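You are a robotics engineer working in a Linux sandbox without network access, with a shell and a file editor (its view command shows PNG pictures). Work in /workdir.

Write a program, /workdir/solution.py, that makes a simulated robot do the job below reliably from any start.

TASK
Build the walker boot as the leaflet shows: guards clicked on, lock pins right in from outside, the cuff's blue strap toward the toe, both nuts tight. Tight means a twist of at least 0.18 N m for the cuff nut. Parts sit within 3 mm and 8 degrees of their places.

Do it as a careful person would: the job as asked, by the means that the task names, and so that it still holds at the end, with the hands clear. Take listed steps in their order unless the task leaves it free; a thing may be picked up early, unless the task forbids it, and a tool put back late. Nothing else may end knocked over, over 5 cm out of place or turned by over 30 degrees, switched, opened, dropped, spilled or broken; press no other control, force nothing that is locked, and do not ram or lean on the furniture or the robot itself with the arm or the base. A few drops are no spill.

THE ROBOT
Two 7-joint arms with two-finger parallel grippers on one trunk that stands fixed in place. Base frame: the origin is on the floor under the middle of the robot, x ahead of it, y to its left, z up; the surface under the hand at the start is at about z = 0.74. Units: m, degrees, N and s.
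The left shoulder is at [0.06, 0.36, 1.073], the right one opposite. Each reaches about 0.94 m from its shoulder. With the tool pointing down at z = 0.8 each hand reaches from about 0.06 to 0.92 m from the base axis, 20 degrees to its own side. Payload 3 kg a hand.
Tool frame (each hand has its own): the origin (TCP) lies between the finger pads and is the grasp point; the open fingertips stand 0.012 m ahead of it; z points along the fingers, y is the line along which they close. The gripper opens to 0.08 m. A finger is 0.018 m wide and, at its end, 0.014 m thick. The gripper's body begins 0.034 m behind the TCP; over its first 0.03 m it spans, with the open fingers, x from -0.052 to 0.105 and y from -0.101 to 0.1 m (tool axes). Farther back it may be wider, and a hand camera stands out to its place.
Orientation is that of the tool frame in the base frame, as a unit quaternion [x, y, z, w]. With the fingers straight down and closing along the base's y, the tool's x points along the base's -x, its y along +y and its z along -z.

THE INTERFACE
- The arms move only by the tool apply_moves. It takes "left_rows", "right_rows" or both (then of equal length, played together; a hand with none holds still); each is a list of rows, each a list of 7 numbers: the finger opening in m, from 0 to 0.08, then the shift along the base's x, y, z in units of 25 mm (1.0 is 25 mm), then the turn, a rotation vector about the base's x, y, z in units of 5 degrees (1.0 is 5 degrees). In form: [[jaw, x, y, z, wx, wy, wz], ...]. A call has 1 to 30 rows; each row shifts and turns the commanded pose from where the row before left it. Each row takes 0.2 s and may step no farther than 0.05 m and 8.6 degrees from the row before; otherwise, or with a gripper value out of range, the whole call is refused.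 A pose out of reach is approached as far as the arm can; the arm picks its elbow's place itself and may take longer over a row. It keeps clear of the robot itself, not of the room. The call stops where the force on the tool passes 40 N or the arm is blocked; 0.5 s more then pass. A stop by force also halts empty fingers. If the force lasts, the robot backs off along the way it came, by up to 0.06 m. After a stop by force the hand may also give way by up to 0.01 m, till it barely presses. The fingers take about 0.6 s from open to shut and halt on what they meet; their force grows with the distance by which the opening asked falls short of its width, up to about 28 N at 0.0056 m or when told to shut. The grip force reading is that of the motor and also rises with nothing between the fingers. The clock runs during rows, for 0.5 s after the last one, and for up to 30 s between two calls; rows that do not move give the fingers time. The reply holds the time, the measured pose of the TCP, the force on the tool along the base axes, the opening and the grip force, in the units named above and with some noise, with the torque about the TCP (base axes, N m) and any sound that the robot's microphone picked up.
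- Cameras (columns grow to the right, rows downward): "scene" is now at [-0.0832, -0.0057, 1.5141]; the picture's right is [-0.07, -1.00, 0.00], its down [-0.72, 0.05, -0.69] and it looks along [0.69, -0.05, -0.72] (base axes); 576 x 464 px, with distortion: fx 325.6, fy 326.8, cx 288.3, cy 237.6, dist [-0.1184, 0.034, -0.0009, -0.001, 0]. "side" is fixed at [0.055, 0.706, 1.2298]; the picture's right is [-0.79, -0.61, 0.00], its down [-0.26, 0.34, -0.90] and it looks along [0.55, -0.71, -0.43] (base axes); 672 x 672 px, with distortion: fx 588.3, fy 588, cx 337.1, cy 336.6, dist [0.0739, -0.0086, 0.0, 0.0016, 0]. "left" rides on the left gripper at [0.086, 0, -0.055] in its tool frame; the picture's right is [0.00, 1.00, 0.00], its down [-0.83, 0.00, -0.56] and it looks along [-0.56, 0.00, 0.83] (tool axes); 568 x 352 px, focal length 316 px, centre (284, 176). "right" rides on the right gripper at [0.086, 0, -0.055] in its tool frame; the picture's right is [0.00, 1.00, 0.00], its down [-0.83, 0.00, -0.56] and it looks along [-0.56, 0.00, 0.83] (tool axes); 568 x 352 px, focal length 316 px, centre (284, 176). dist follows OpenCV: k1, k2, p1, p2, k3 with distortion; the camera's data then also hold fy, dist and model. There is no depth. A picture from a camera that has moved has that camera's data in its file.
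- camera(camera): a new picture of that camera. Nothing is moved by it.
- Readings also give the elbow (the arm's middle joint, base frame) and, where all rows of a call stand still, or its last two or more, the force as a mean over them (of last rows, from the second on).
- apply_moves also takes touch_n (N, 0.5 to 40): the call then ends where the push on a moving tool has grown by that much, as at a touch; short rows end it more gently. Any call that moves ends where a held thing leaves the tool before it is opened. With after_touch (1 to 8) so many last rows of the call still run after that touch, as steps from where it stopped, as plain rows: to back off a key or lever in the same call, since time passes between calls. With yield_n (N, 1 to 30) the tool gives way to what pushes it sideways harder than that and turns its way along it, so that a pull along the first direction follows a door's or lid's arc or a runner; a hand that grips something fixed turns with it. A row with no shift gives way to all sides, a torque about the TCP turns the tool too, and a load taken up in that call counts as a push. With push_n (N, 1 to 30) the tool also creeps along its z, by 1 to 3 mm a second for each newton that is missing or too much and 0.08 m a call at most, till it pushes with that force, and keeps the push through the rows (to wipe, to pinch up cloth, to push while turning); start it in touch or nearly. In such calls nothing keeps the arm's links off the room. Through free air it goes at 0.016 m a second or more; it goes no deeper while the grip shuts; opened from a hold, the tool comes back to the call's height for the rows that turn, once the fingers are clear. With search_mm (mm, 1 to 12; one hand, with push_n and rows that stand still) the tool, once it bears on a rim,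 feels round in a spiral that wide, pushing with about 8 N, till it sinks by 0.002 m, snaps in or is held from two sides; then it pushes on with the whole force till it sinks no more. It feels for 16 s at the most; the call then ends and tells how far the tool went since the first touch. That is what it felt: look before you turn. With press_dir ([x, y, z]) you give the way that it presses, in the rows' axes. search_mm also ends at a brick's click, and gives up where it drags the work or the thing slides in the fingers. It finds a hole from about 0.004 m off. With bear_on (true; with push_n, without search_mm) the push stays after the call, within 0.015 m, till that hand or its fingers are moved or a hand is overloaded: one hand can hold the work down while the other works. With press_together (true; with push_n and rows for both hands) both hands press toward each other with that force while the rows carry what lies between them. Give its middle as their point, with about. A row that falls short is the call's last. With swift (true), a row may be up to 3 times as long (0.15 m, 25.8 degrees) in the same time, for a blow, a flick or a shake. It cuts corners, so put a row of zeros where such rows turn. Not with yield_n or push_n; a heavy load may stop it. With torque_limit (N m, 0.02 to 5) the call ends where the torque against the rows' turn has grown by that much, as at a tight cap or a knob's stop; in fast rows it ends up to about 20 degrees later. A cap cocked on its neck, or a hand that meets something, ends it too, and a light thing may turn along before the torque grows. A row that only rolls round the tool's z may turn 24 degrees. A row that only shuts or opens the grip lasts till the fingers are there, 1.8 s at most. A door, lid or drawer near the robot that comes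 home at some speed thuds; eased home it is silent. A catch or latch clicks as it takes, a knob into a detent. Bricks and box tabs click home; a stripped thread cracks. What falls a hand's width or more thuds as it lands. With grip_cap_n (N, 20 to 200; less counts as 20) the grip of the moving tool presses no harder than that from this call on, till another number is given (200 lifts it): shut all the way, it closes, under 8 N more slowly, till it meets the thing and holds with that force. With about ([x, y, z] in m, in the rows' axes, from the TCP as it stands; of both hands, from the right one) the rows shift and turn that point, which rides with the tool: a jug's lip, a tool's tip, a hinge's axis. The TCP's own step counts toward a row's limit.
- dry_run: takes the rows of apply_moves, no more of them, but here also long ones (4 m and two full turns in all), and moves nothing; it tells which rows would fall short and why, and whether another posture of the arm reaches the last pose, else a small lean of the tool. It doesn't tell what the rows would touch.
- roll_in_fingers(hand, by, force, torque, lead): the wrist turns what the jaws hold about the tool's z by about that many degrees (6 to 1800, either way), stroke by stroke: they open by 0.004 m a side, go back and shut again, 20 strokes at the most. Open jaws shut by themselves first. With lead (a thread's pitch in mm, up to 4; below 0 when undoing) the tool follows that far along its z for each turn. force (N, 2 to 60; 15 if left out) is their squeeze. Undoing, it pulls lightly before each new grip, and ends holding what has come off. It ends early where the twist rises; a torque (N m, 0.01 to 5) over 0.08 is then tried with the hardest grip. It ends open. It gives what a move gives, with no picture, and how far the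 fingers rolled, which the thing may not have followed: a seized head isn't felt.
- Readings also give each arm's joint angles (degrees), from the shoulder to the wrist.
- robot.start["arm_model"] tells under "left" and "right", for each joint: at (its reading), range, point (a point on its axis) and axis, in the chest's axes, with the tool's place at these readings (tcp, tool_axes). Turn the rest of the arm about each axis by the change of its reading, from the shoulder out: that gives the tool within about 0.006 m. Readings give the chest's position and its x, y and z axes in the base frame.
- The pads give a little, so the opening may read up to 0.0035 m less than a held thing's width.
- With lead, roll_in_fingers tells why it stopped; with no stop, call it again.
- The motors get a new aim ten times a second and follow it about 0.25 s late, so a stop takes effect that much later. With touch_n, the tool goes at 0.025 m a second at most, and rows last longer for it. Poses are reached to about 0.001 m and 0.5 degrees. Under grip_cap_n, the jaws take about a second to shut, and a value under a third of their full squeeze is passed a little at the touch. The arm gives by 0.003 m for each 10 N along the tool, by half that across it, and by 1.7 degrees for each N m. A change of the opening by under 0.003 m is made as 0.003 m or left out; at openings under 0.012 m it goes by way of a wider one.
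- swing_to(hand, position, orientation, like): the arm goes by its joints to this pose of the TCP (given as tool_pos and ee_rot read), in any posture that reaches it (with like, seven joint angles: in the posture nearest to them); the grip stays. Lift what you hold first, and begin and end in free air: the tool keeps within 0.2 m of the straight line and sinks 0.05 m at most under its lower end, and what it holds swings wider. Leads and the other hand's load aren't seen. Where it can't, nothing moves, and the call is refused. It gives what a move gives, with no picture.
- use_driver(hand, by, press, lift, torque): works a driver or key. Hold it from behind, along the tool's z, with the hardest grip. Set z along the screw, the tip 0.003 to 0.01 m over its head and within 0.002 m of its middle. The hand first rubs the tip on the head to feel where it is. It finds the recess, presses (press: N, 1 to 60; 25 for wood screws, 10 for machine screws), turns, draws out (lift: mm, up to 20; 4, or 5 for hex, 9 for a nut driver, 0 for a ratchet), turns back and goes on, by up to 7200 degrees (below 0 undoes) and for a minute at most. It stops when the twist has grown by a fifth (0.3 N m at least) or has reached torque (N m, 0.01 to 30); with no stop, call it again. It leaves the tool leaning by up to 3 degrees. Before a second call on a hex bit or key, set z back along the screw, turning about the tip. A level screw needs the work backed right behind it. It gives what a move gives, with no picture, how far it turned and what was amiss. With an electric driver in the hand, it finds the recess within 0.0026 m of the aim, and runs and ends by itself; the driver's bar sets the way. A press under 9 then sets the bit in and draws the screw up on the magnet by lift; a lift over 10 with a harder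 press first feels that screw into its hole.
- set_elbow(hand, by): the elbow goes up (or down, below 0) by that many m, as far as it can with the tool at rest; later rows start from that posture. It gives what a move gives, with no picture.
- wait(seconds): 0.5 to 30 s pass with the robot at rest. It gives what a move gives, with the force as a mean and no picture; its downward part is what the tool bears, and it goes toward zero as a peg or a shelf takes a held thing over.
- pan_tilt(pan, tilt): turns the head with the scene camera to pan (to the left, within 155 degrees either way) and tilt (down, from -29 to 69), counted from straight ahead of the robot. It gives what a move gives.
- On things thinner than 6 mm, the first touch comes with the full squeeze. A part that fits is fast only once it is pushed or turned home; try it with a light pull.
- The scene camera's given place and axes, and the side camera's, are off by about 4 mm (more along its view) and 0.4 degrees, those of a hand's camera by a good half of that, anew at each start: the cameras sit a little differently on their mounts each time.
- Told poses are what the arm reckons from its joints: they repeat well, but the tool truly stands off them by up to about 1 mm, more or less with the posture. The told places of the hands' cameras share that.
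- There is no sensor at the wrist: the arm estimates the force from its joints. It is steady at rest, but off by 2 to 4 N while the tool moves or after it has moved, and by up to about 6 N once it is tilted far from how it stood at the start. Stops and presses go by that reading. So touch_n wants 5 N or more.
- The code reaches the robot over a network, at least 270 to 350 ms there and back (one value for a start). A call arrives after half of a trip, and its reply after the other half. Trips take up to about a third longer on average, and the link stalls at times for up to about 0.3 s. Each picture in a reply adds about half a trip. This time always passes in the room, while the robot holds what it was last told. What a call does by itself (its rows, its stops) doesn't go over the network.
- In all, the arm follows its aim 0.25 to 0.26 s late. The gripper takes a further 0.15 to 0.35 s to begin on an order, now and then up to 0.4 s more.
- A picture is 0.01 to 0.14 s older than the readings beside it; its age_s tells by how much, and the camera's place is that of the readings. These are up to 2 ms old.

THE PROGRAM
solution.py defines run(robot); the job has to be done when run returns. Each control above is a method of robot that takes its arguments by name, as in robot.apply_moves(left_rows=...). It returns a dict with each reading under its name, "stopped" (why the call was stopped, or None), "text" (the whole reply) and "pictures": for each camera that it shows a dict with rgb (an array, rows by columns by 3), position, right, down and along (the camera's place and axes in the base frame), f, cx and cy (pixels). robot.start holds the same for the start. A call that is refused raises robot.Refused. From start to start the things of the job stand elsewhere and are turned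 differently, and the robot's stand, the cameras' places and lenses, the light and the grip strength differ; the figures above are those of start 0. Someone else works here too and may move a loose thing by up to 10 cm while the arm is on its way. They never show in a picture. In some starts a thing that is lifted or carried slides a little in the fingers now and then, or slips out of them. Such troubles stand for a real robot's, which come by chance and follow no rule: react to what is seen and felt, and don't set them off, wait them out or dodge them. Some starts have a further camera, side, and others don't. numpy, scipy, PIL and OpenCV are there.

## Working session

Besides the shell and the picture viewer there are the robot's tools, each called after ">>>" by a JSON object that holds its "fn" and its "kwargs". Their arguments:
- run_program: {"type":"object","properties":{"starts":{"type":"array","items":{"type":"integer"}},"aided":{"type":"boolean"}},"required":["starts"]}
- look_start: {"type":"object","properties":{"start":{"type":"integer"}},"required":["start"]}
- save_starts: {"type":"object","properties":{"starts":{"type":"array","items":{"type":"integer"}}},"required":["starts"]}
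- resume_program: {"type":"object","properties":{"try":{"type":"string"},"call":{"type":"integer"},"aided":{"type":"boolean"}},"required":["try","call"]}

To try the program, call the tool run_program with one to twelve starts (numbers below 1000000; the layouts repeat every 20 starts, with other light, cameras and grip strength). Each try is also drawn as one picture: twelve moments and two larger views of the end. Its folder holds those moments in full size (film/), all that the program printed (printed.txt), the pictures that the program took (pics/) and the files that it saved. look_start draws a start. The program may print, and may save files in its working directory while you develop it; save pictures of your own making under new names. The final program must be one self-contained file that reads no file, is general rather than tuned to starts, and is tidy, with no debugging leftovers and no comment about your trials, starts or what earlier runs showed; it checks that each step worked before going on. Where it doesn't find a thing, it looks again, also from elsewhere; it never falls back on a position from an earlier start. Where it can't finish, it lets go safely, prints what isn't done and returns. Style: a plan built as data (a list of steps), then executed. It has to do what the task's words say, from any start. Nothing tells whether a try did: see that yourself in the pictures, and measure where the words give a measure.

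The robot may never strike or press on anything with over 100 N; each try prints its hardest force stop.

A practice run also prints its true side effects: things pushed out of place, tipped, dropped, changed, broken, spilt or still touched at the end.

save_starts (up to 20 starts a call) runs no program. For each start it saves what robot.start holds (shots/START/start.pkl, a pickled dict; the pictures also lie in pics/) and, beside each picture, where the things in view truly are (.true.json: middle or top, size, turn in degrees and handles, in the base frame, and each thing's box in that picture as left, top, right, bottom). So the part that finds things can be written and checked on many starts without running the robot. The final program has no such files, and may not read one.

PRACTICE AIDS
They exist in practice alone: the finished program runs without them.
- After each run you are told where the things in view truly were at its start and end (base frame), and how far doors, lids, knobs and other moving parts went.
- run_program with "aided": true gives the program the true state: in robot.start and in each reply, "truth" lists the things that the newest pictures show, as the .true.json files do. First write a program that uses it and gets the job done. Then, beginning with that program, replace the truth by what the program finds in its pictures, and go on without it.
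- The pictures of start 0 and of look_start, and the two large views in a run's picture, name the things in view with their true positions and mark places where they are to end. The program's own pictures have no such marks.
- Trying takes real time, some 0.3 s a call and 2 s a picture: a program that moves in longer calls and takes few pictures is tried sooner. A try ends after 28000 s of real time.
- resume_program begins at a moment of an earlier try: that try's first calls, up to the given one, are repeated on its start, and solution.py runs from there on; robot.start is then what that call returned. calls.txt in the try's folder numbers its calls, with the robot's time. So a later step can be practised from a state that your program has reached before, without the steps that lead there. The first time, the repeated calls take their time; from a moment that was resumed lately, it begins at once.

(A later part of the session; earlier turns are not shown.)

```bash
cd /workdir && cat src/e_arm.py src/f_hand.py src/g_parts.py
```

```text
# ---------------------------------------------------------------- the arms' joints

LINK_RADIUS = 72.0


def apart(a, b):
    """The gap between two arms' bodies."""
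    return (np.linalg.norm(a[0][:, None] - b[0], axis=2) - a[1][:, None] - b[1]).min()


class Arm:
    """Kinematics of one arm; every method takes many postures at once."""
    REST = np.array([0.0, 0.0, 0.0, 120.0, 0.0, 60.0, -45.0])
    STIFF = np.array([0.2, 0.5, 1.5, 0.0, 0.3, 0.2, 0.02])

    def __init__(self, model, chest):
        self.at, self.range = np.array(model["at"]), np.array(model["range"])
        self.points = apply(chest, np.array(model["point"]) * 1000)
        self.axes = unit(np.array(model["axis"]) @ chest[:3, :3].T)
        self.tool = chest @ frame(np.array(model["tcp"]) * 1000, *model["tool_axes"][1:])

    def forward(self, q):
        """The tool's poses, and a point and the axis of each joint."""
        T = np.tile(np.eye(4), (len(q), 1, 1))
        points, axes = np.zeros((len(q), 7, 3)), np.zeros((len(q), 7, 3))
        for j, (point, axis) in enumerate(zip(self.points, self.axes)):
            points[:, j], axes[:, j] = T[:, :3, :3] @ point + T[:, :3, 3], T[:, :3, :3] @ axis
            a = np.radians(q[:, j] - self.at[j])[:, None, None]
            K = np.cross(np.eye(3), axis)
            step = np.tile(np.eye(4), (len(q), 1, 1))
            step[:, :3, :3] += np.sin(a) * K + (1 - np.cos(a)) * (K @ K)
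            step[:, :3, 3] = point - step[:, :3, :3] @ point
            T = T @ step
        return T @ self.tool, points, axes

    def body(self, q):
        """Points along the arm's links and over the hand in one posture, and how thick the arm is at each."""
        (tool,), (points,), _ = self.forward(np.array([q]))
        joints = [*points[2:], apply(tool, -110 * Z)]
        links = np.vstack([np.linspace(a, b, 8) for a, b in zip(joints, joints[1:])])
        hand = apply(tool, hand_shape(80, True).skin[::25])
        return np.vstack([links, hand]), np.repeat([LINK_RADIUS, 0], [len(links), len(hand)])

    def arc(self, start, end, count):
        """Points from start to end that keep their distance from the shoulder."""
        shoulder = self.points[1] * [1, 1, 0]
        ends = [(np.hypot(*p[:2]), np.arctan2(p[1], p[0]), p[2]) for p in (start - shoulder, end - shoulder)]
        radius, angle, z = np.linspace(*ends, count).T
        return shoulder + np.column_stack([radius * np.cos(angle), radius * np.sin(angle), z])

    def strain(self, q):
        """How awkward postures are, and the slope of that."""
        low = np.maximum(0, 1 - (q - self.range[:, 0]) / 30)
        high = np.maximum(0, 1 - (self.range[:, 1] - q) / 30)
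        off = (q - self.REST) / 60
        stretch = np.maximum(0, 62 - q[:, 3]) / 20
        value = (self.STIFF * off ** 2 + 3 * (low ** 2 + high ** 2)).sum(1) + 6 * stretch ** 2
        return value, 2 * self.STIFF * off / 60 + 6 * (high - low) / 30

    def solve(self, targets, seeds=None, rounds=50):
        """Easy postures for the tool poses and their strain, which is infinite out of reach."""
        targets = np.asarray(targets)
        if seeds is None:
            tries = [self.solve(targets, self.REST + [0, 0, 0, 0, 0, 0, roll], rounds) for roll in (-90, 90)]
            better = tries[0][1] <= tries[1][1]
            return np.where(better[:, None], tries[0][0], tries[1][0]), np.minimum(tries[0][1], tries[1][1])
        q = np.array(np.broadcast_to(seeds, (len(targets), 7)))
        for k in range(rounds + 1):
            T, points, axes = self.forward(q)
            miss = np.hstack([(targets[:, :3, 3] - T[:, :3, 3]) / 300,
                              Rotation.from_matrix(targets[:, :3, :3] @ T[:, :3, :3].transpose(0, 2, 1)).as_rotvec()])
            if k == rounds:
                break
            J = np.concatenate([np.cross(axes, T[:, None, :3, 3] - points) / 300, axes], 2).transpose(0, 2, 1)
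            back = J.transpose(0, 2, 1) @ np.linalg.inv(J @ J.transpose(0, 2, 1) + 0.002 * np.eye(6))
            ease = -np.radians(150 * self.strain(q)[1])[..., None] * (k < rounds - 6)
            step = np.degrees(back @ (miss[..., None] - J @ ease) + ease)[..., 0]
            step /= np.maximum(1, np.abs(step).max(1, keepdims=True) / 20)
            q = np.clip(q + step, self.range[:, 0] + 5, self.range[:, 1] - 5)
        reached = (np.linalg.norm(miss, axis=1) < 0.004) & (q[:, 3] > 36)
        return q, np.where(reached, self.strain(q)[0], np.inf)

    def solve_pairs(self, targets, others):
        """Postures for the other poses, reached by way of the targets, and the greater strain of each pair."""
        joints, strains = self.solve(targets)
        joints, more = self.solve(others, joints, 20)
        return joints, np.maximum(strains, more)


# ---------------------------------------------------------------- the hands

DOWN = turn(Y, 180)  # fingers down, camera toward the robot
ALOFT = shift(z=2 * TABLE)  # a pose in which the table plays no part
HAND_BOXES = np.array([  # opposite corners in the tool frame; the last two are the camera's rod and the camera
    [[-23, -103, -60], [23, 103, -34]], [[-32, -103, -110], [32, 103, -60]], [[-53, -17, -82], [-20, 17, -45]],
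    [[-50, -50, -290], [50, 50, -107]], [[-75, -75, -152], [0, 75, -110]],
    [[25, -8, -102], [80, 8, -62]], [[72, -17, -85], [111, 17, -48]]], float)
HAND_CORNERS = np.array([np.where(high, box[1], box[0]) for box in HAND_BOXES for high in np.ndindex(2, 2, 2)])
TIP, PAD, FINGER = 12.0, 9.0, 14.4  # a fingertip's lead on the tool's origin, half its width, and its thickness


def hand_gaps(tool, opening, cloud):
    """How far the fingers, and the rest of the hand, keep from the points and the table."""
    p = apply(inv(tool), cloud)
    p = p[(np.abs(p - [20, 0, -140]) < [140, 150, 200]).all(1)]
    outside = np.maximum(0, np.maximum(HAND_BOXES[:, 0] - p[:, None], p[:, None] - HAND_BOXES[:, 1]))
    body = min(np.sqrt((outside ** 2).sum(2).min(initial=2500)), apply(tool, HAND_CORNERS)[:, 2].min() - TABLE)
    x, y, z = np.abs(p[:, 0]), np.abs(p[:, 1]) - opening / 2, p[:, 2]
    faces = [x - np.interp(z, [-34, -6], [11, PAD]), y - np.interp(z, [-24, -6], [26, FINGER]), -y, z - TIP, -34 - z]
    tips = tool[2, 3] + tool[2, 2] * TIP - np.abs(tool[2, :2]) @ [PAD, opening / 2 + FINGER] - TABLE
    return np.max(faces, 0).min(initial=min(50, tips)), body


def crowding(tools, opening, cloud):
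    """A penalty for how close a hand comes to things in these poses; infinite if it would touch."""
    fingers, body = np.min([hand_gaps(tool, opening, cloud) for tool in tools], 0)
    return np.inf if fingers < -1 or body < 4 else max(0.0, 18 - body) / 10


@cache
def hand_shape(opening, whole):
    """The fingers, or the whole hand, as something that hides things from a camera."""
    profile = np.array([[-1, TIP + 1.5], [-1, -36], [28, -36], [28, -23], [16, -4], [16, TIP + 1.5]])
    fingers = [Prism(profile + [opening / 2, 0], -PAD - 2, PAD + 2, "", turn(Z, a) @ ALONG_X) for a in (0, 180)]
    boxes = [Prism(rectangle(*box.mean(0)[:2], *(box[1] - box[0])[:2]), *box[:, 2]) for box in HAND_BOXES]
    return Shape(fingers + (boxes if whole else []), 6)


class Hand:
    """One arm with its gripper and camera. `aim` is the pose it was last told to take."""

    def __init__(self, robot, name, side):
        self.robot, self.name, self.side = robot, name, side
        start = robot.start
        chest = frame(np.array(start["chest position"]) * 1000, *start["chest axes"][1:])
        self.arm = Arm(start["arm_model"][name], chest)
        self.parked = shift(400, side * 520, TABLE + 370) @ DOWN
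        self.parked_body = self.arm.body(self.arm.solve([self.parked])[0][0])
        self.read(start)
        self.aim, self.jaw = self.pose, 80.0
        self.told_mount = inv(self.pose) @ camera_pose(start["pictures"][name])
        self.mount_error, self.white, self.other = pose(), None, None
        self.load = self.grip = self.hold = None  # the part it holds, how, and the part's pose in the tool frame
        self.way_out = None  # the shift that would take that part out of its seat

    def read(self, reply):
        rotation = Rotation.from_quat(reply[f"{self.name}_ee_rot"]).as_matrix()
        self.pose = pose(rotation, np.array(reply[f"{self.name}_tool_pos"]) * 1000)
        self.joints = np.array(reply[f"{self.name}_joint angles"])
        self.width = reply[f"{self.name}_grip_width"] * 1000
        self.reply = reply

    def call(self, control, aims, **arguments):
        """Runs one of the robot's moves, which leaves hands at `aims`; tells why it stopped early, if it did."""
        reply = getattr(self.robot, control)(**arguments)
        stop = reply["stopped"] or next((text for key, text in reply.items() if "out of reach" in key), None)
        for hand in (self, self.other):
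            hand.read(reply)
        for hand, aim in aims.items():
            straight = aim is not None and gap(aim, hand.pose)[1] < 1
            hand.aim = aim if aim is not None and not stop else pose((aim if straight else hand.pose)[:3, :3], hand.pose[:3, 3])
        logcall(self, control, aims, arguments, reply, stop)  #DBG
        for hand in (self, self.other):
            left_it = hand in aims and "left the tool" in (stop or "")
            if hand.load and hand.jaw == 0 and (left_it or hand.width < min(3, hand.grip.width / 3)):
                part, hand.load, hand.way_out = hand.load, None, None
                part.pose, part.lost = hand.pose @ hand.hold, True
                raise Trouble(f"the {part.kind.name} slipped out of the fingers")
        return stop

    def rows(self, poses):
        rows = []
        for last, T in zip([self.aim, *poses], poses):
            spin = Rotation.from_matrix(T[:3, :3] @ last[:3, :3].T).as_rotvec(degrees=True)
            rows.append([float(v) for v in (self.jaw / 1000, *(T - last)[:3, 3] / 25, *spin / 5)])
        return {f"{self.name}_rows": rows}

    def follow(self, poses, **options):
        """Goes through the poses; tells why it stopped early, if it did."""
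        for k in range(0, len(poses), 30):
            some = poses[k:k + 30]
            stop = self.call("apply_moves", {self: some[-1]}, **self.rows(some), **options)
            if stop:
                return stop
        return None

    def move(self, target, step=20.0, **options):
        return self.follow(line(self.aim, target, step, 5), **options)

    def go(self, target, step=20.0):
        """A straight move through free air."""
        stop = self.move(target, step)
        if stop:
            raise Trouble(f"the {self.name} hand was stopped: {stop}")

    def pass_through(self, poses):
        """Goes through the poses in free air; it may cut short those at the end of its reach."""
        poses = list(poses)
        while poses:
            path = line(self.aim, poses.pop(0), 30, 6)
            while poses and len(path) < 28:
                path += line(path[-1], poses.pop(0), 30, 6)
            self.follow(path)
            if self.reply["stopped"]:
                raise Trouble(f"the {self.name} hand was stopped: {self.reply['stopped']}")

    def swing(self, target, joints):
        """Settles the arm into a posture, if the robot finds a way to."""
        with suppress(self.robot.Refused):
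            self.call("swing_to", {self: target}, hand=self.name, position=list(target[:3, 3] / 1000),
                      orientation=list(Rotation.from_matrix(target[:3, :3]).as_quat()), like=[float(q) for q in joints])

    def set_jaw(self, opening):
        self.jaw = float(np.clip(opening, 0, 80))
        self.follow([self.aim] * 4)

    def shape(self):
        """The whole hand as a solid."""
        return hand_shape(round(self.width), True), self.pose

    def sight(self, point, distance, yaw, lean=0.0, roll=0.0):
        """The tool pose from which the camera has the point in clear view. Angles are mirrored for the right hand."""
        tool = turn(Z, self.side * yaw) @ DOWN @ turn(X, self.side * roll) @ turn(Y, lean)
        return shift(*(point - apply(tool @ self.told_mount, distance * unit([0, -0.08, 1])))) @ tool

    def look(self):
        view = View(self.robot.camera(camera=self.name)["pictures"][self.name], self.white)
        view.pose = view.told @ self.mount_error
        self.pose = view.told @ inv(self.told_mount)
        view.hands = [(hand_shape(round(self.width), False), self.pose), self.other.shape()]
        return view
# ---------------------------------------------------------------- the parts

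@dataclass(eq=False)
class Grip:
    """A way to hold a part: the tool's pose in the part's frame."""
    pose: np.ndarray
    width: float
    cost: float = 0.0
    spare: float = 9.0  # how much wider the fingers open to come around it
    ease: float = 3.0  # and how much wider to let go of it in its seat
    short: float = 0.0  # how far short of its seat the part has to be let go


@dataclass(eq=False)
class Kind:
    name: str
    shape: Shape
    grips: list = ()  # with which it can be put on the boot
    sites: list = ()  # where else it can be pinched: a point, the line along which the fingers close, and its width
    twins: list = (pose(),)  # turns with which it may arrive in its seat
    alike: list = (pose(),)  # turns that leave it as it was
    rolls: list = (pose(),)  # turns that hardly show in a picture
    rest: np.ndarray = field(default_factory=pose)  # how it lies on its board
    yaws: tuple = tuple(range(0, 360, 6))
    axis: np.ndarray = field(default_factory=lambda: np.zeros(3))  # about which it may turn in its seat
    give: float = 5.0  # how much narrower it may read in the fingers

    def topple(self, T):
        """By what angle a pose is tipped from the way the part rests."""
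        return angle_between(T[2, :3], self.rest[2, :3])

    def plain(self, T):
        """Of the poses that are as good as T, the least tipped."""
        return min((T @ turned for turned in self.alike), key=self.topple)

    @cached_property
    def lies(self):
        """Ways in which it could have fallen, each with its lowest point at height 0."""
        ups = [up for up in product(range(-2, 3), repeat=3) if max(np.abs(up)) == 2]
        lies = [inv(frame((0, 0, 0), (1, np.e, np.pi), up)) for up in ups]
        return [raised(T, -apply(T, self.shape.points)[:, 2].min())
                for T in lies if self.topple(T) < self.topple(self.plain(T)) + 3]

    @cached_property
    def holds(self):
        """Its grips, and others from all sides."""
        holds = list(self.grips)
        for (point, closing, width), angle, sign, reach in product(self.sites, range(0, 360, 15), SIDES, (0, 3, 7, 12)):
            across = np.cross(closing, Z if abs(closing[2]) < 0.5 else X)
            tool = frame(point, sign * closing, apply(turn(closing, angle), across)) @ shift(z=reach - TIP)
            fingers, body = hand_gaps(ALOFT @ tool, width + 7, apply(ALOFT, self.shape.cloud))
            if fingers > 0 and body > 3:
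                holds.append(Grip(tool, width, 2.2 - reach / 10))
        return holds


@dataclass(eq=False)
class Part:
    kind: Kind
    pose: np.ndarray
    step: object = None  # the step that put it on the boot
    seat: np.ndarray = None  # and its pose there, in the sole's frame
    off: np.ndarray = None  # how it was last seen to stand from that: out of it, aside and tilted
    lost: bool = False  # whether it has to be looked for


def pinches(tip, closing, width, tilts=(0, -12, 12, -24, 24, -36, 36), cost=0.0, **options):
    """Grips from above, with the camera on either side, whose fingertips reach down to `tip`."""
    grips = []
    for tilt in tilts:
        for sign in SIDES:
            tool = frame((0, 0, 0), sign * np.asarray(closing), -Z) @ turn(Y, tilt)
            tool[:3, 3] = tip - TIP * tool[:3, 2] + Z * PAD * abs(tool[2, 0])
            grips.append(Grip(tool, width, cost + abs(tilt) / 12, **options))
    return grips


def side_pinches(height, places, cost=0.0, **options):
    """Grips on the two long sides of a wedge or the cushion; the first place along it is the best."""
    return [grip for y in places for grip in pinches((0, y, height), X, 56, cost=cost + abs(y - places[0]) / 25, **options)]


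def wall_pinches(inner, outer, height, middle, cost=0.0, **options):
    """Grips on a round wall, at the angle `middle` and to either side of it."""
    return [grip for aside in (0, -15, 15, -30, 30) for out in [turn(Z, middle + aside)[:3, 0]]
            for grip in pinches(out * (inner + outer) / 2 + Z * height, out, outer - inner,
                                cost=cost + abs(aside) / 20, **options)]


def bar_grips():
    """Grips across an upright that lies with its x up; they lean toward the stud, and so point down once it stands."""
    return [Grip(frame((x, 0, 116), sign * Y, turn(Y, -tilt)[:3, :3] @ -X), 31.8, abs(tilt - 40) / 20 + (x - 3) / 3, ease=10)
            for x in (3, 8.5) for tilt in (0, 10, 20, 30, 40, 50) for sign in SIDES]


def pin_grips():
    grips = []
    for tilt in (0, 15, 25, 35, 45):
        for sign in SIDES:
            tool = frame((0, 0, 0), sign * Y, turn(Y, -tilt)[:3, :3] @ -Z)
            reach = np.abs(tool[:3, [0, 2]]) @ [PAD, TIP]
            tool[:3, 3] = 1 - reach[0], 0, reach[2] - 7.5
            grips.append(Grip(tool, 18.0, abs(tilt - 25) / 20, ease=6, short=8))
    return grips


def side_sites(*places):
    return [((0, y, 5), X, 56) for y in places]


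def wall_sites(inner, outer, height, angles):
    """Places to pinch a round wall through its thickness, or from rim to rim."""
    return [(out * (inner + outer) / 2 + Z * height / 2, closing, width) for angle in angles
            for out in [turn(Z, angle)[:3, 0]] for closing, width in ((out, outer - inner), (Z, height))]


def turns(axis, angles):
    return [turn(axis, angle) for angle in angles]


HALF_TURN, ALONG_ARC = turns(Z, (0, 180)), turns(Z, (0, -3, 3, -6, 6))
SOLE = Kind("sole", sole_shape())
BOARD_KIND = Kind("board", board_shape(), yaws=tuple(range(0, 90, 3)))
LEAFLET = Kind("leaflet", leaflet_shape(), yaws=tuple(range(-130, -50, 3)))
LONG_WEDGE = Kind("long wedge", wedge_shape("blue", -36.8, -61.8, True), side_pinches(1, (-44, -52, -36, -10, 6)),
                  side_sites(-30, -10, 8))
MIDDLE_WEDGE = Kind("middle wedge", wedge_shape("green", -27.9, -47, True), side_pinches(1.5, (-8, -22, 6), short=7.5),
                    side_sites(-22, -7, 8))
SHORT_WEDGE = Kind("short wedge", wedge_shape("yellow", -23.9, -42, False), side_pinches(2.5, (-6, -18, 6)),
                   side_sites(-18, -5, 8))
CUSHION = Kind("cushion", cushion_shape(), side_pinches(2, (0, -20, 20)), side_sites(-20, 0, 20), HALF_TURN, HALF_TURN,
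               yaws=tuple(range(0, 180, 6)), give=12)
HEEL_GUARD = Kind("heel guard", guard_shape(51.9, 18, 39.9, 1), wall_pinches(39.8, 51.9, 29, 90, short=4.5),
                  wall_sites(39.8, 51.9, 39.9, range(40, 141, 25)), rolls=ALONG_ARC)
TOE_GUARD = Kind("toe guard", guard_shape(57.9, 11.8, 25.9, -1), wall_pinches(45.8, 57.9, 6, 270),
                 wall_sites(45.8, 57.9, 25.9, range(210, 331, 30)), rolls=ALONG_ARC)
UPRIGHT = Kind("upright", upright_shape(), bar_grips(),
               [((0, 0, z), closing, width) for z in (30, 116, 145) for closing, width in ((Y, 31.8), (X, 7.8))],
               HALF_TURN, HALF_TURN, rest=shift(z=16) @ turn(Y, -90))
PIN = Kind("lock pin", pin_shape(), pin_grips(), [((-PIN_HEAD / 2, 0, 0), closing, 18) for closing in (Y, Z)],
           turns(X, range(-30, 31, 10)), turns(X, range(0, 360, 45)), rest=shift(z=9), axis=X)
CUFF = Kind("cuff", cuff_shape(), wall_pinches(42, 49.9, 24, 90, ease=8) + wall_pinches(44, 49.9, 16, 270, 0.3, ease=8),
            wall_sites(42, 49.9, 39.8, (50, 90, 130)) + wall_sites(44, 49.9, 31.7, (230, 270, 310)), rolls=ALONG_ARC)
NUT = Kind("nut", nut_shape(), [g for T in turns(Z, range(0, 180, 30)) for g in pinches((0, 0, 6), T[:3, 0], 25, (0,))],
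           [((0, 0, 13), T[:3, 0], 25) for T in turns(Z, range(0, 180, 30))] + [((0, 0, 9.4), Z, 18.8)],
           turns(Z, range(0, 360, 30)), turns(Z, range(0, 360, 30)), yaws=(0,), axis=Z)
REST = Kind("upright's rest", Shape([Prism(rectangle(-10, 0, 12, 52), z - 7, z + 7, "wood") for z in (22, 137)]))
STOCK = [(LONG_WEDGE, 1, -1), (MIDDLE_WEDGE, 1, -1), (SHORT_WEDGE, 1, -1), (CUSHION, 1, -1), (HEEL_GUARD, 1, -1),
         (TOE_GUARD, 1, -1), (CUFF, 1, 1), (UPRIGHT, 2, 1), (NUT, 2, 1), (PIN, 2, 1)]
```

```bash
cd /workdir && cat src/h_bench.py
```

```text
# ---------------------------------------------------------------- the workbench

STANDING = (10, 10, 0.01, 0.001, 0.001, 10)  # how far the pose of a thing on the table may be off
FLAT = (10, 10, 0.1, 0.02, 0.02, 10)
HELD = (2, 0.2, 2, 0.4, 4, 0.4)
SLIDES = [(drop, swing) for drop in (0, 5, 10) for swing in (0, -6, 6, -13, 13)]
LYING = (10, 10, 3, 3, 3, 10)  # likewise a part that may lie partly on a board
SEATED = (3, 3, 3, 3, 3, 3)
CAMERA = (0.4, 0.4, 0.4, 0.06, 0.06, 0.06)  # likewise a hand's camera, once its mount is known
MOUNT = (3, 3, 3, 0.4, 0.4, 0.4)
SOLE_SIGHTS = ((330, 0, -8), (260, -45, 0), (290, -90, 5), (290, -10, 22, -8), (260, 25, 5, 20), (190, -10, -5))
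BOARD_SIGHTS = (((20, 0, 0), 420, 0, 18), ((-20, 30, 0), 420, 0, 5, -20), ((40, 30, 0), 420, 0, 10, 20))
SWEEP = [(x, y) for x in (430, 620, 780) for y in (-540, -270, 0, 270, 540)]
WATCH_SIGHTS = [(distance, yaw, lean) for distance in (240, 290, 340, 400) for yaw in (0, -25, -50, -75, -100)
                for lean in (0, -15, -30)]
ARM_GAP = 100.0  # how far the arms are kept apart
AREA = (280, 880, -720, 720)  # where things are looked for


class Bench:
    """What is known of the things on the table, and how the hands move among them."""

    def __init__(self, robot):
        self.robot = robot
        self.left, self.right = self.hands = Hand(robot, "left", 1), Hand(robot, "right", -1)
        self.left.other, self.right.other = self.right, self.left
        self.sole, self.parts, self.boards, self.rests = None, [], [], []

    def pose_of(self, part):
        for hand in self.hands:
            if hand.load is part:
                return hand.pose @ hand.hold
        return part.pose if part.seat is None else self.sole.pose @ part.seat

    def solids_of(self, parts):
        return [(p.kind.shape, self.pose_of(p)) for p in parts]

    def solids(self, *without):
        return self.solids_of(p for p in self.parts if p not in without and not p.lost)

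    def cloud(self, *without):
        solids = self.solids(*without) + self.solids_of(self.boards + self.rests)
        return np.vstack([np.zeros((0, 3))] + [apply(T, shape.cloud) for shape, T in solids])

    def boot(self):
        return [self.sole] + [p for p in self.parts if p.seat is not None]

    # ---- moving

    def travel(self, hand, target, joints=None, right_of_way=True):
        """Takes a hand up, across at the lowest free height, and down to the target."""
        arm, other = hand.arm, hand.other
        if joints is None:
            (joints,), (strain,) = min(arm.solve([target]), arm.solve([target], hand.joints), key=lambda way: way[1][0])
            if np.isinf(strain):
                raise Trouble(f"a pose is out of the {hand.name} hand's reach")
        count = 2 + int(max(gap(hand.aim, target)[0] / 25, np.abs(joints - hand.joints).max() / 5))
        shares = np.linspace(0, 1, count)[:, None]
        postures = hand.joints + (joints - hand.joints) * shares
        right_of_way = right_of_way and not other.load
        cloud = self.cloud(hand.load)
        if not right_of_way:
            cloud = np.vstack([cloud, apply(other.pose, other.shape()[0].skin)])
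        tree = cKDTree(cloud)
        carried = apply(hand.hold, hand.load.kind.shape.cloud[::5]) if hand.load else np.zeros((1, 3))
        across = arm.forward(postures)[0]
        across[0], across[-1] = hand.aim, target
        across[:, :3, 3] = arm.arc(hand.aim[:3, 3], target[:3, 3], count)

        def free(T):
            points = apply(T, carried)
            return min(*hand_gaps(T, hand.width, cloud), tree.query(points)[0].min(), points[:, 2].min() - TABLE) > 20

        for height in np.arange(TABLE + 40, TABLE + 420, 15):
            across[:, 2, 3] = np.maximum(across[:, 2, 3], height)
            if all(free(T) for T in across):
                break
        else:
            raise Trouble(f"the {hand.name} hand finds no free way")
        if right_of_way:
            obstacle = other.arm.body(other.joints)
            if min(apart(arm.body(q), obstacle) for q in [joints, *arm.solve(across[::-2], postures[::-2], 15)[0]]) < ARM_GAP:
                self.park(other)
        log(f"  travel {hand.name} h {height - TABLE:.0f} to {target[:3, 3].round()}")  #DBG
        hand.pass_through(across)
        hand.swing(across[-1], arm.solve(across[-1:], joints)[0][0])
        if gap(hand.aim, target)[0] > 0.1:
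            hand.pass_through([target])
        if gap(hand.aim, target)[0] > 0.1:
            hand.go(target)

    def park(self, hand):
        if max(gap(hand.aim, hand.parked)) > 5:
            self.travel(hand, hand.parked, right_of_way=False)

    def view_from(self, hand, point, distance, yaw, lean, roll=0.0):
        """A picture of the point, or None if the hand can't get there."""
        target = hand.sight(point, distance, yaw, lean, roll)
        (joints,), (strain,) = hand.arm.solve([target])
        if strain > 3 or min(hand_gaps(target, 80, self.cloud(hand.load))) < 30:
            return None
        self.travel(hand, target, joints)
        return hand.look()

    def watch(self, hand, shape, T, avoid, eyes=()):
        """Brings a hand's camera to where it best sees a shape, from another side than `eyes`; tells if it could.

        It keeps clear of the other hand in the tool poses `avoid`.
        """
        other, point = hand.other, apply(T, shape.middle)
        body = other.shape()[0]
        cloud = np.vstack([self.cloud()] + [apply(tool, body.skin[::3]) for tool in avoid])
        bodies = [other.arm.body(q) for q in other.arm.solve(avoid, other.joints)[0]]
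        blockers = [solid for solid in self.solids() if gap(solid[1], T)[0] > 1] + [(body, avoid[0])]
        sights = [hand.sight(point, *s) for s in WATCH_SIGHTS]
        best = 0.0, None, None
        for sight, joints, strain in zip(sights, *hand.arm.solve(sights)):
            if (strain < 2 and hand.side * (sight[1, 3] - avoid[0][1, 3]) > 0 and min(hand_gaps(sight, hand.width, cloud)) > 35
                    and min(apart(hand.arm.body(joints), b) for b in bodies) > ARM_GAP + 10):
                eye = (sight @ hand.told_mount)[:3, 3]
                seen = apply(T, shape.points[shape.seen_from(apply(inv(T), eye))])
                for blocker, U in blockers:
                    seen = seen[~blocker.hides(apply(inv(U), seen), apply(inv(U), eye))]
                baseline = min([np.linalg.norm(np.cross(unit(eye - point), unit(e - point))) for e in eyes], default=1)
                worth = (len(seen) + 5) * baseline / np.linalg.norm(eye - point) / (1 + strain)
                best = max(best, (worth, sight, joints), key=lambda b: b[0])
        if best[1] is not None:
            self.travel(hand, *best[1:], right_of_way=False)
        return best[1] is not None

    def views_of(self, part):
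        """Two pictures of a part from different sides, taken by the empty hand nearest to it."""
        T, views = self.pose_of(part), []
        hand = min((h for h in self.hands if not h.load), key=lambda h: -h.side * T[1, 3])
        if hand.other.pose[1, 3] * hand.side > -400 and not hand.other.load:
            self.park(hand.other)
        for _ in range(2):
            if self.watch(hand, part.kind.shape, T, [hand.other.pose], [view.pose[:3, 3] for view in views]):
                views.append(hand.look())
        return views or [hand.look()]

    def both_views(self, hand):
        return [hand.look(), hand.other.look()]

    def scene(self):
        return View(self.robot.camera(camera="scene")["pictures"]["scene"])

    # ---- finding things

    def spot(self, kind, view, views, area=AREA, level=TABLE + BOARD, sigma=LYING):
        """The best mark and pose of a new thing of this kind: searched for in one view, then fitted to all."""
        shape, known = kind.shape, self.solids()
        corners = view.footprint(level)
        area = np.clip(np.column_stack([corners.min(0), corners.max(0)]), *np.reshape(area, (2, 2)).T[..., None])
        best = 0.0, None
        if (area[:, 1] - area[:, 0]).min() > 20:
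            for score, T in search(shape, raised(kind.rest, level), view, area.ravel(), kind.yaws, 3, known):
                match = Match.free(shape, T, sigma)
                fit([match], views, known, (4, 3, 2, 2))
                mark = match.share() * np.sqrt(colour_share(shape, match.pose, views, known))
                log(f"     {kind.name} search {score:.2f} share {match.share():.2f} mark {mark:.2f} {fmt(match.pose)}")  #DBG
                best = max(best, (mark, match.pose), key=lambda b: b[0])
        return best

    def sweep(self, around):
        """Pictures of the table around a place, and then of all of it, each with the hand that took it."""
        places = [around[:2]] * 2 + sorted(SWEEP, key=lambda place: np.linalg.norm(place - around[:2]))
        for k, place in enumerate(places):
            sights = ((330, 0, 10), (330, -30, 0), (380, 0, -12))
            for hand in sorted((h for h in self.hands if not h.load), key=lambda h: -h.side * place[1]):
                view = next(filter(None, (self.view_from(hand, np.r_[place, TABLE], *s) for s in sights[k == 1:])), None)
                if view:
                    yield hand, view
                    break

    def examine(self, hand, kind, T):
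        """The mark and the pose of a thing as seen from close by."""
        sights = ((210, 0, 5), (230, -50, 0), (230, 35, 0), (260, 0, -15), (260, -70, -10), (300, 0, 15))
        point = apply(T, kind.shape.middle)
        views = list(islice(filter(None, (self.view_from(hand, point, *s) for s in sights)), 2))
        if not views:
            return 0.0, T
        match = self.refit(Part(kind, T), views, LYING, (12, 8, 5, 3, 2, 2))
        mark = match.share() * np.sqrt(colour_share(kind.shape, match.pose, views, self.solids()))
        log(f"  examine {kind.name} {mark:.2f} {fmt(match.pose)}")  #DBG
        show('examine', views, [(kind.shape, match.pose)])  #DBG
        return mark, match.pose

    def find(self, part):
        """Looks for a part that is not where it was."""
        for count, (hand, view) in enumerate(self.sweep(part.pose[:3, 3])):
            record(self, 'find', view)  #DBG
            show('find', [view], [])  #DBG
            if count > 5: break  #DBG
            mark, T = self.spot(part.kind, view, [view])
            if mark > 0.35:
                mark, T = self.examine(hand, part.kind, T)
                if mark > 0.55:
                    part.pose, part.lost = T, False
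                    return
        raise Hopeless(f"the {part.kind.name} is nowhere to be seen")

    def refit(self, part, views, sigma=LYING, reaches=(7, 5, 3, 2, 2)):
        match = Match.free(part.kind.shape, part.pose, sigma)
        fit([match], views, self.solids(part), reaches, {view: Slack(CAMERA) for view in views})
        return match

    def survey(self):
        """Finds the large things, measures how the cameras sit on the hands, and then finds the parts."""
        for hand in self.hands:
            self.park(hand)
        scene = self.scene()
        self.sole = Part(SOLE, self.spot(SOLE, scene, [scene], level=TABLE, sigma=STANDING)[1])
        self.parts.append(self.sole)
        for hand in self.hands:
            area = (*AREA[:2], *sorted((self.sole.pose[1, 3] + hand.side * 130, hand.side * 700)))
            self.boards.append(Part(BOARD_KIND, self.spot(BOARD_KIND, scene, [scene], area, TABLE, STANDING)[1]))
        leaflet = Part(LEAFLET, self.spot(LEAFLET, scene, [scene], (550, 1150, -400, 400), TABLE, STANDING)[1])
        self.parts.append(leaflet)
        near, wide = {}, {}
        for hand, board in zip(self.hands, self.boards):
            near[hand] = [v for s in SOLE_SIGHTS if (v := self.view_from(hand, apply(self.sole.pose, BED * Z), *s))]
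            wide[hand] = [v for offset, *s in BOARD_SIGHTS
                          if (v := self.view_from(hand, board.pose[:3, 3] + np.multiply(offset, (1, hand.side, 1)), *s))]
            hand.white = np.median([view.white for view in near[hand] + wide[hand]], 0)
            for view in near[hand] + wide[hand]:
                view.white = hand.white
            self.park(hand)
        self.calibrate({hand: near[hand] + wide[hand] for hand in self.hands})
        for hand, board in zip(self.hands, self.boards):
            board.pose = self.refit(board, wide[hand], FLAT, (12, 8, 4, 2)).pose
        record(self, 'survey', [wide[h] for h in self.hands], scene)  #DBG
        for kind, count, side in STOCK:
            board, views = self.boards[side < 0], wide[self.hands[side < 0]]
            x, y = board.pose[:2, 3]
            for _ in range(count):
                part = Part(kind, board.pose, lost=True)
                for view in views:
                    mark, T = self.spot(kind, view, views, (x - 220, x + 250, y - 240, y + 240))
                    if mark > 0.5:
                        part.pose, part.lost = T, False
                        break
                self.parts.append(part)
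        for part in self.parts:
            if part.lost:
                log('!! missed', part.kind.name)  #DBG
                self.find(part)
        self.rests = [Part(REST, p.pose @ (turn(Z, 180) if p.pose[2, 0] < 0 else pose())) for p in self.parts if p.kind is UPRIGHT]
        for p in self.parts: log(p.kind.name, fmt(p.pose), apply(p.pose, p.kind.shape.middle).round(1))  #DBG
        show('survey', [scene] + wide[self.left][:1] + wide[self.right][:1], self.solids() + [(p.kind.shape, p.pose) for p in self.rests + self.boards])  #DBG

    def calibrate(self, views):
        """Fits the sole and both cameras' mounts to pictures from several sides."""
        mounts = {hand: Slack(MOUNT) for hand in self.hands}
        cameras = {view: mounts[hand] for hand in self.hands for view in views[hand]}
        match = Match.free(SOLE.shape, self.sole.pose, FLAT)
        fit([match], list(cameras), [], (14, 10, 6, 4, 3, 2, 2), cameras)
        self.sole.pose = match.pose
        for hand in self.hands:
            hand.mount_error = mounts[hand].motion()
            log('mount', hand.name, mounts[hand].value, [round(match.share(v), 2) for v in views[hand]])  #DBG
            for view in views[hand]:
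                view.pose = view.told @ hand.mount_error

    def confirm(self, part, views):
        """Corrects a loose part's pose from close pictures."""
        match = self.refit(part, views)
        log(f"  confirm {part.kind.name} {[round(match.share(v), 2) for v in views]} {fmt(match.pose)} moved {np.round(gap(part.pose, match.pose), 1)}")  #DBG
        if match.share(views[-1]) < 0.4:
            show('lost', views[-1:], [(part.kind.shape, match.pose)])  #DBG
            part.lost = True
            raise Trouble(f"the {part.kind.name} is not where it was")
        part.pose = match.pose

    def fit_boot(self, views, without):
        """The boot as fitted to the pictures, whose cameras are corrected against the first one's."""
        slack = Slack(FLAT, shift(*apply(self.sole.pose, (0, 40, BED))))
        boot = [Match(p.kind.shape, self.pose_of(p), slack) for p in self.boot() if p is not without]
        cameras = {view: Slack(CAMERA) for view in views[1:]}
        fit(boot, views, [(without.kind.shape, self.pose_of(without))], (12, 8, 5, 3, 2), cameras)
        log(f"  boot {[round(boot[0].share(v), 2) for v in views]} {[boot[0].tally[v][0] for v in views]} {slack.value[[0, 1, 5]]}")  #DBG
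        if boot[0].share() < 0.4:
            show('noboot', views, [(m.shape, m.pose) for m in boot], cameras)  #DBG
            self.sole.lost = True
            raise Trouble("the boot is not where it was")
        for view, camera in cameras.items():
            view.pose = view.pose @ camera.motion()
        return boot

    def measure(self, hand):
        """Fits the boot, and the part in the hand, to both hands' pictures; the part may have slid in the fingers."""
        views = self.both_views(hand)
        record(self, 'measure', hand.name, views)  #DBG
        shape, T = hand.load.kind.shape, self.pose_of(hand.load)
        if hand.load.kind is CUSHION:
            shape = cushion_shape(hand.width + 1.3)  # the grip squashes it
        boot = self.fit_boot(views, hand.load)
        blockers = [(m.shape, m.pose) for m in boot]
        pads = hand.pose @ shift(z=TIP / 2)
        fall = pads[:3, :3].T @ -Z * [1, 0, 1]
        trials = []
        for drop, swing in SLIDES:
            trials.append(Match(shape, T, Slack(HELD, pads, np.r_[fall * drop, 0, swing, 0])))
            fit(trials[-1:], views, blockers, (7, 4, 2))
            log('     trial', drop, swing, trials[-1].slack.value, [round(trials[-1].share(v), 2) for v in views])  #DBG
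            if min(trials[-1].share(view) for view in views) > 0.62:
                break
        held = max(trials, key=Match.share)
        cameras = {views[1]: Slack(CAMERA)}
        fit(boot + [held], views, [], (2, 2), cameras)
        log(f"  measure held {[round(held.share(v), 2) for v in views]} {[held.tally[v][0] for v in views]} {held.slack.value} n {len(trials)}")  #DBG
        show('measure', views, [(m.shape, m.pose) for m in [held] + boot], cameras)  #DBG
        self.sole.pose = boot[0].pose
        if held.share() < 0.35:
            raise Trouble(f"the {hand.load.kind.name} has slid too far in the fingers")
        hand.hold = inv(hand.pose) @ held.pose

    def inspect(self, part, views):
        """How a part on the boot stands from its seat, as a shift and a turn; None if it is not seen there."""
        record(self, 'inspect', self.parts.index(part), views)  #DBG
        boot = self.fit_boot(views, part)
        self.sole.pose = boot[0].pose
        shape, trials = part.kind.shape, []
        for out in (0, 4, 8):
            trials.append(Match.free(shape, self.sole.pose @ shift(*part.step.way * out) @ part.seat, SEATED))
            fit(trials[-1:], views, self.solids(part), (6, 4, 3, 2, 2))
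        # Where the pictures can't tell the depths apart, the part counts as standing at the worst of them.
        match = [trial for trial in trials if trial.share() > max(map(Match.share, trials)) - 0.04][-1]
        T = inv(self.sole.pose) @ match.pose
        off = np.r_[(apply(T, shape.middle) - apply(part.seat, shape.middle)), untwist(T @ inv(part.seat))[3:]]
        colour = colour_share(shape, match.pose, views, self.solids(part))
        log(f"  inspect {part.kind.name} off {off} share {[round(m.share(), 2) for m in trials]} {[match.tally[v] for v in views]} colour {colour:.2f}")  #DBG
        show('inspect', views, [(m.shape, m.pose) for m in [match] + boot])  #DBG
        part.pose = match.pose
        return off if match.share() * np.sqrt(colour) > 0.3 else None
```

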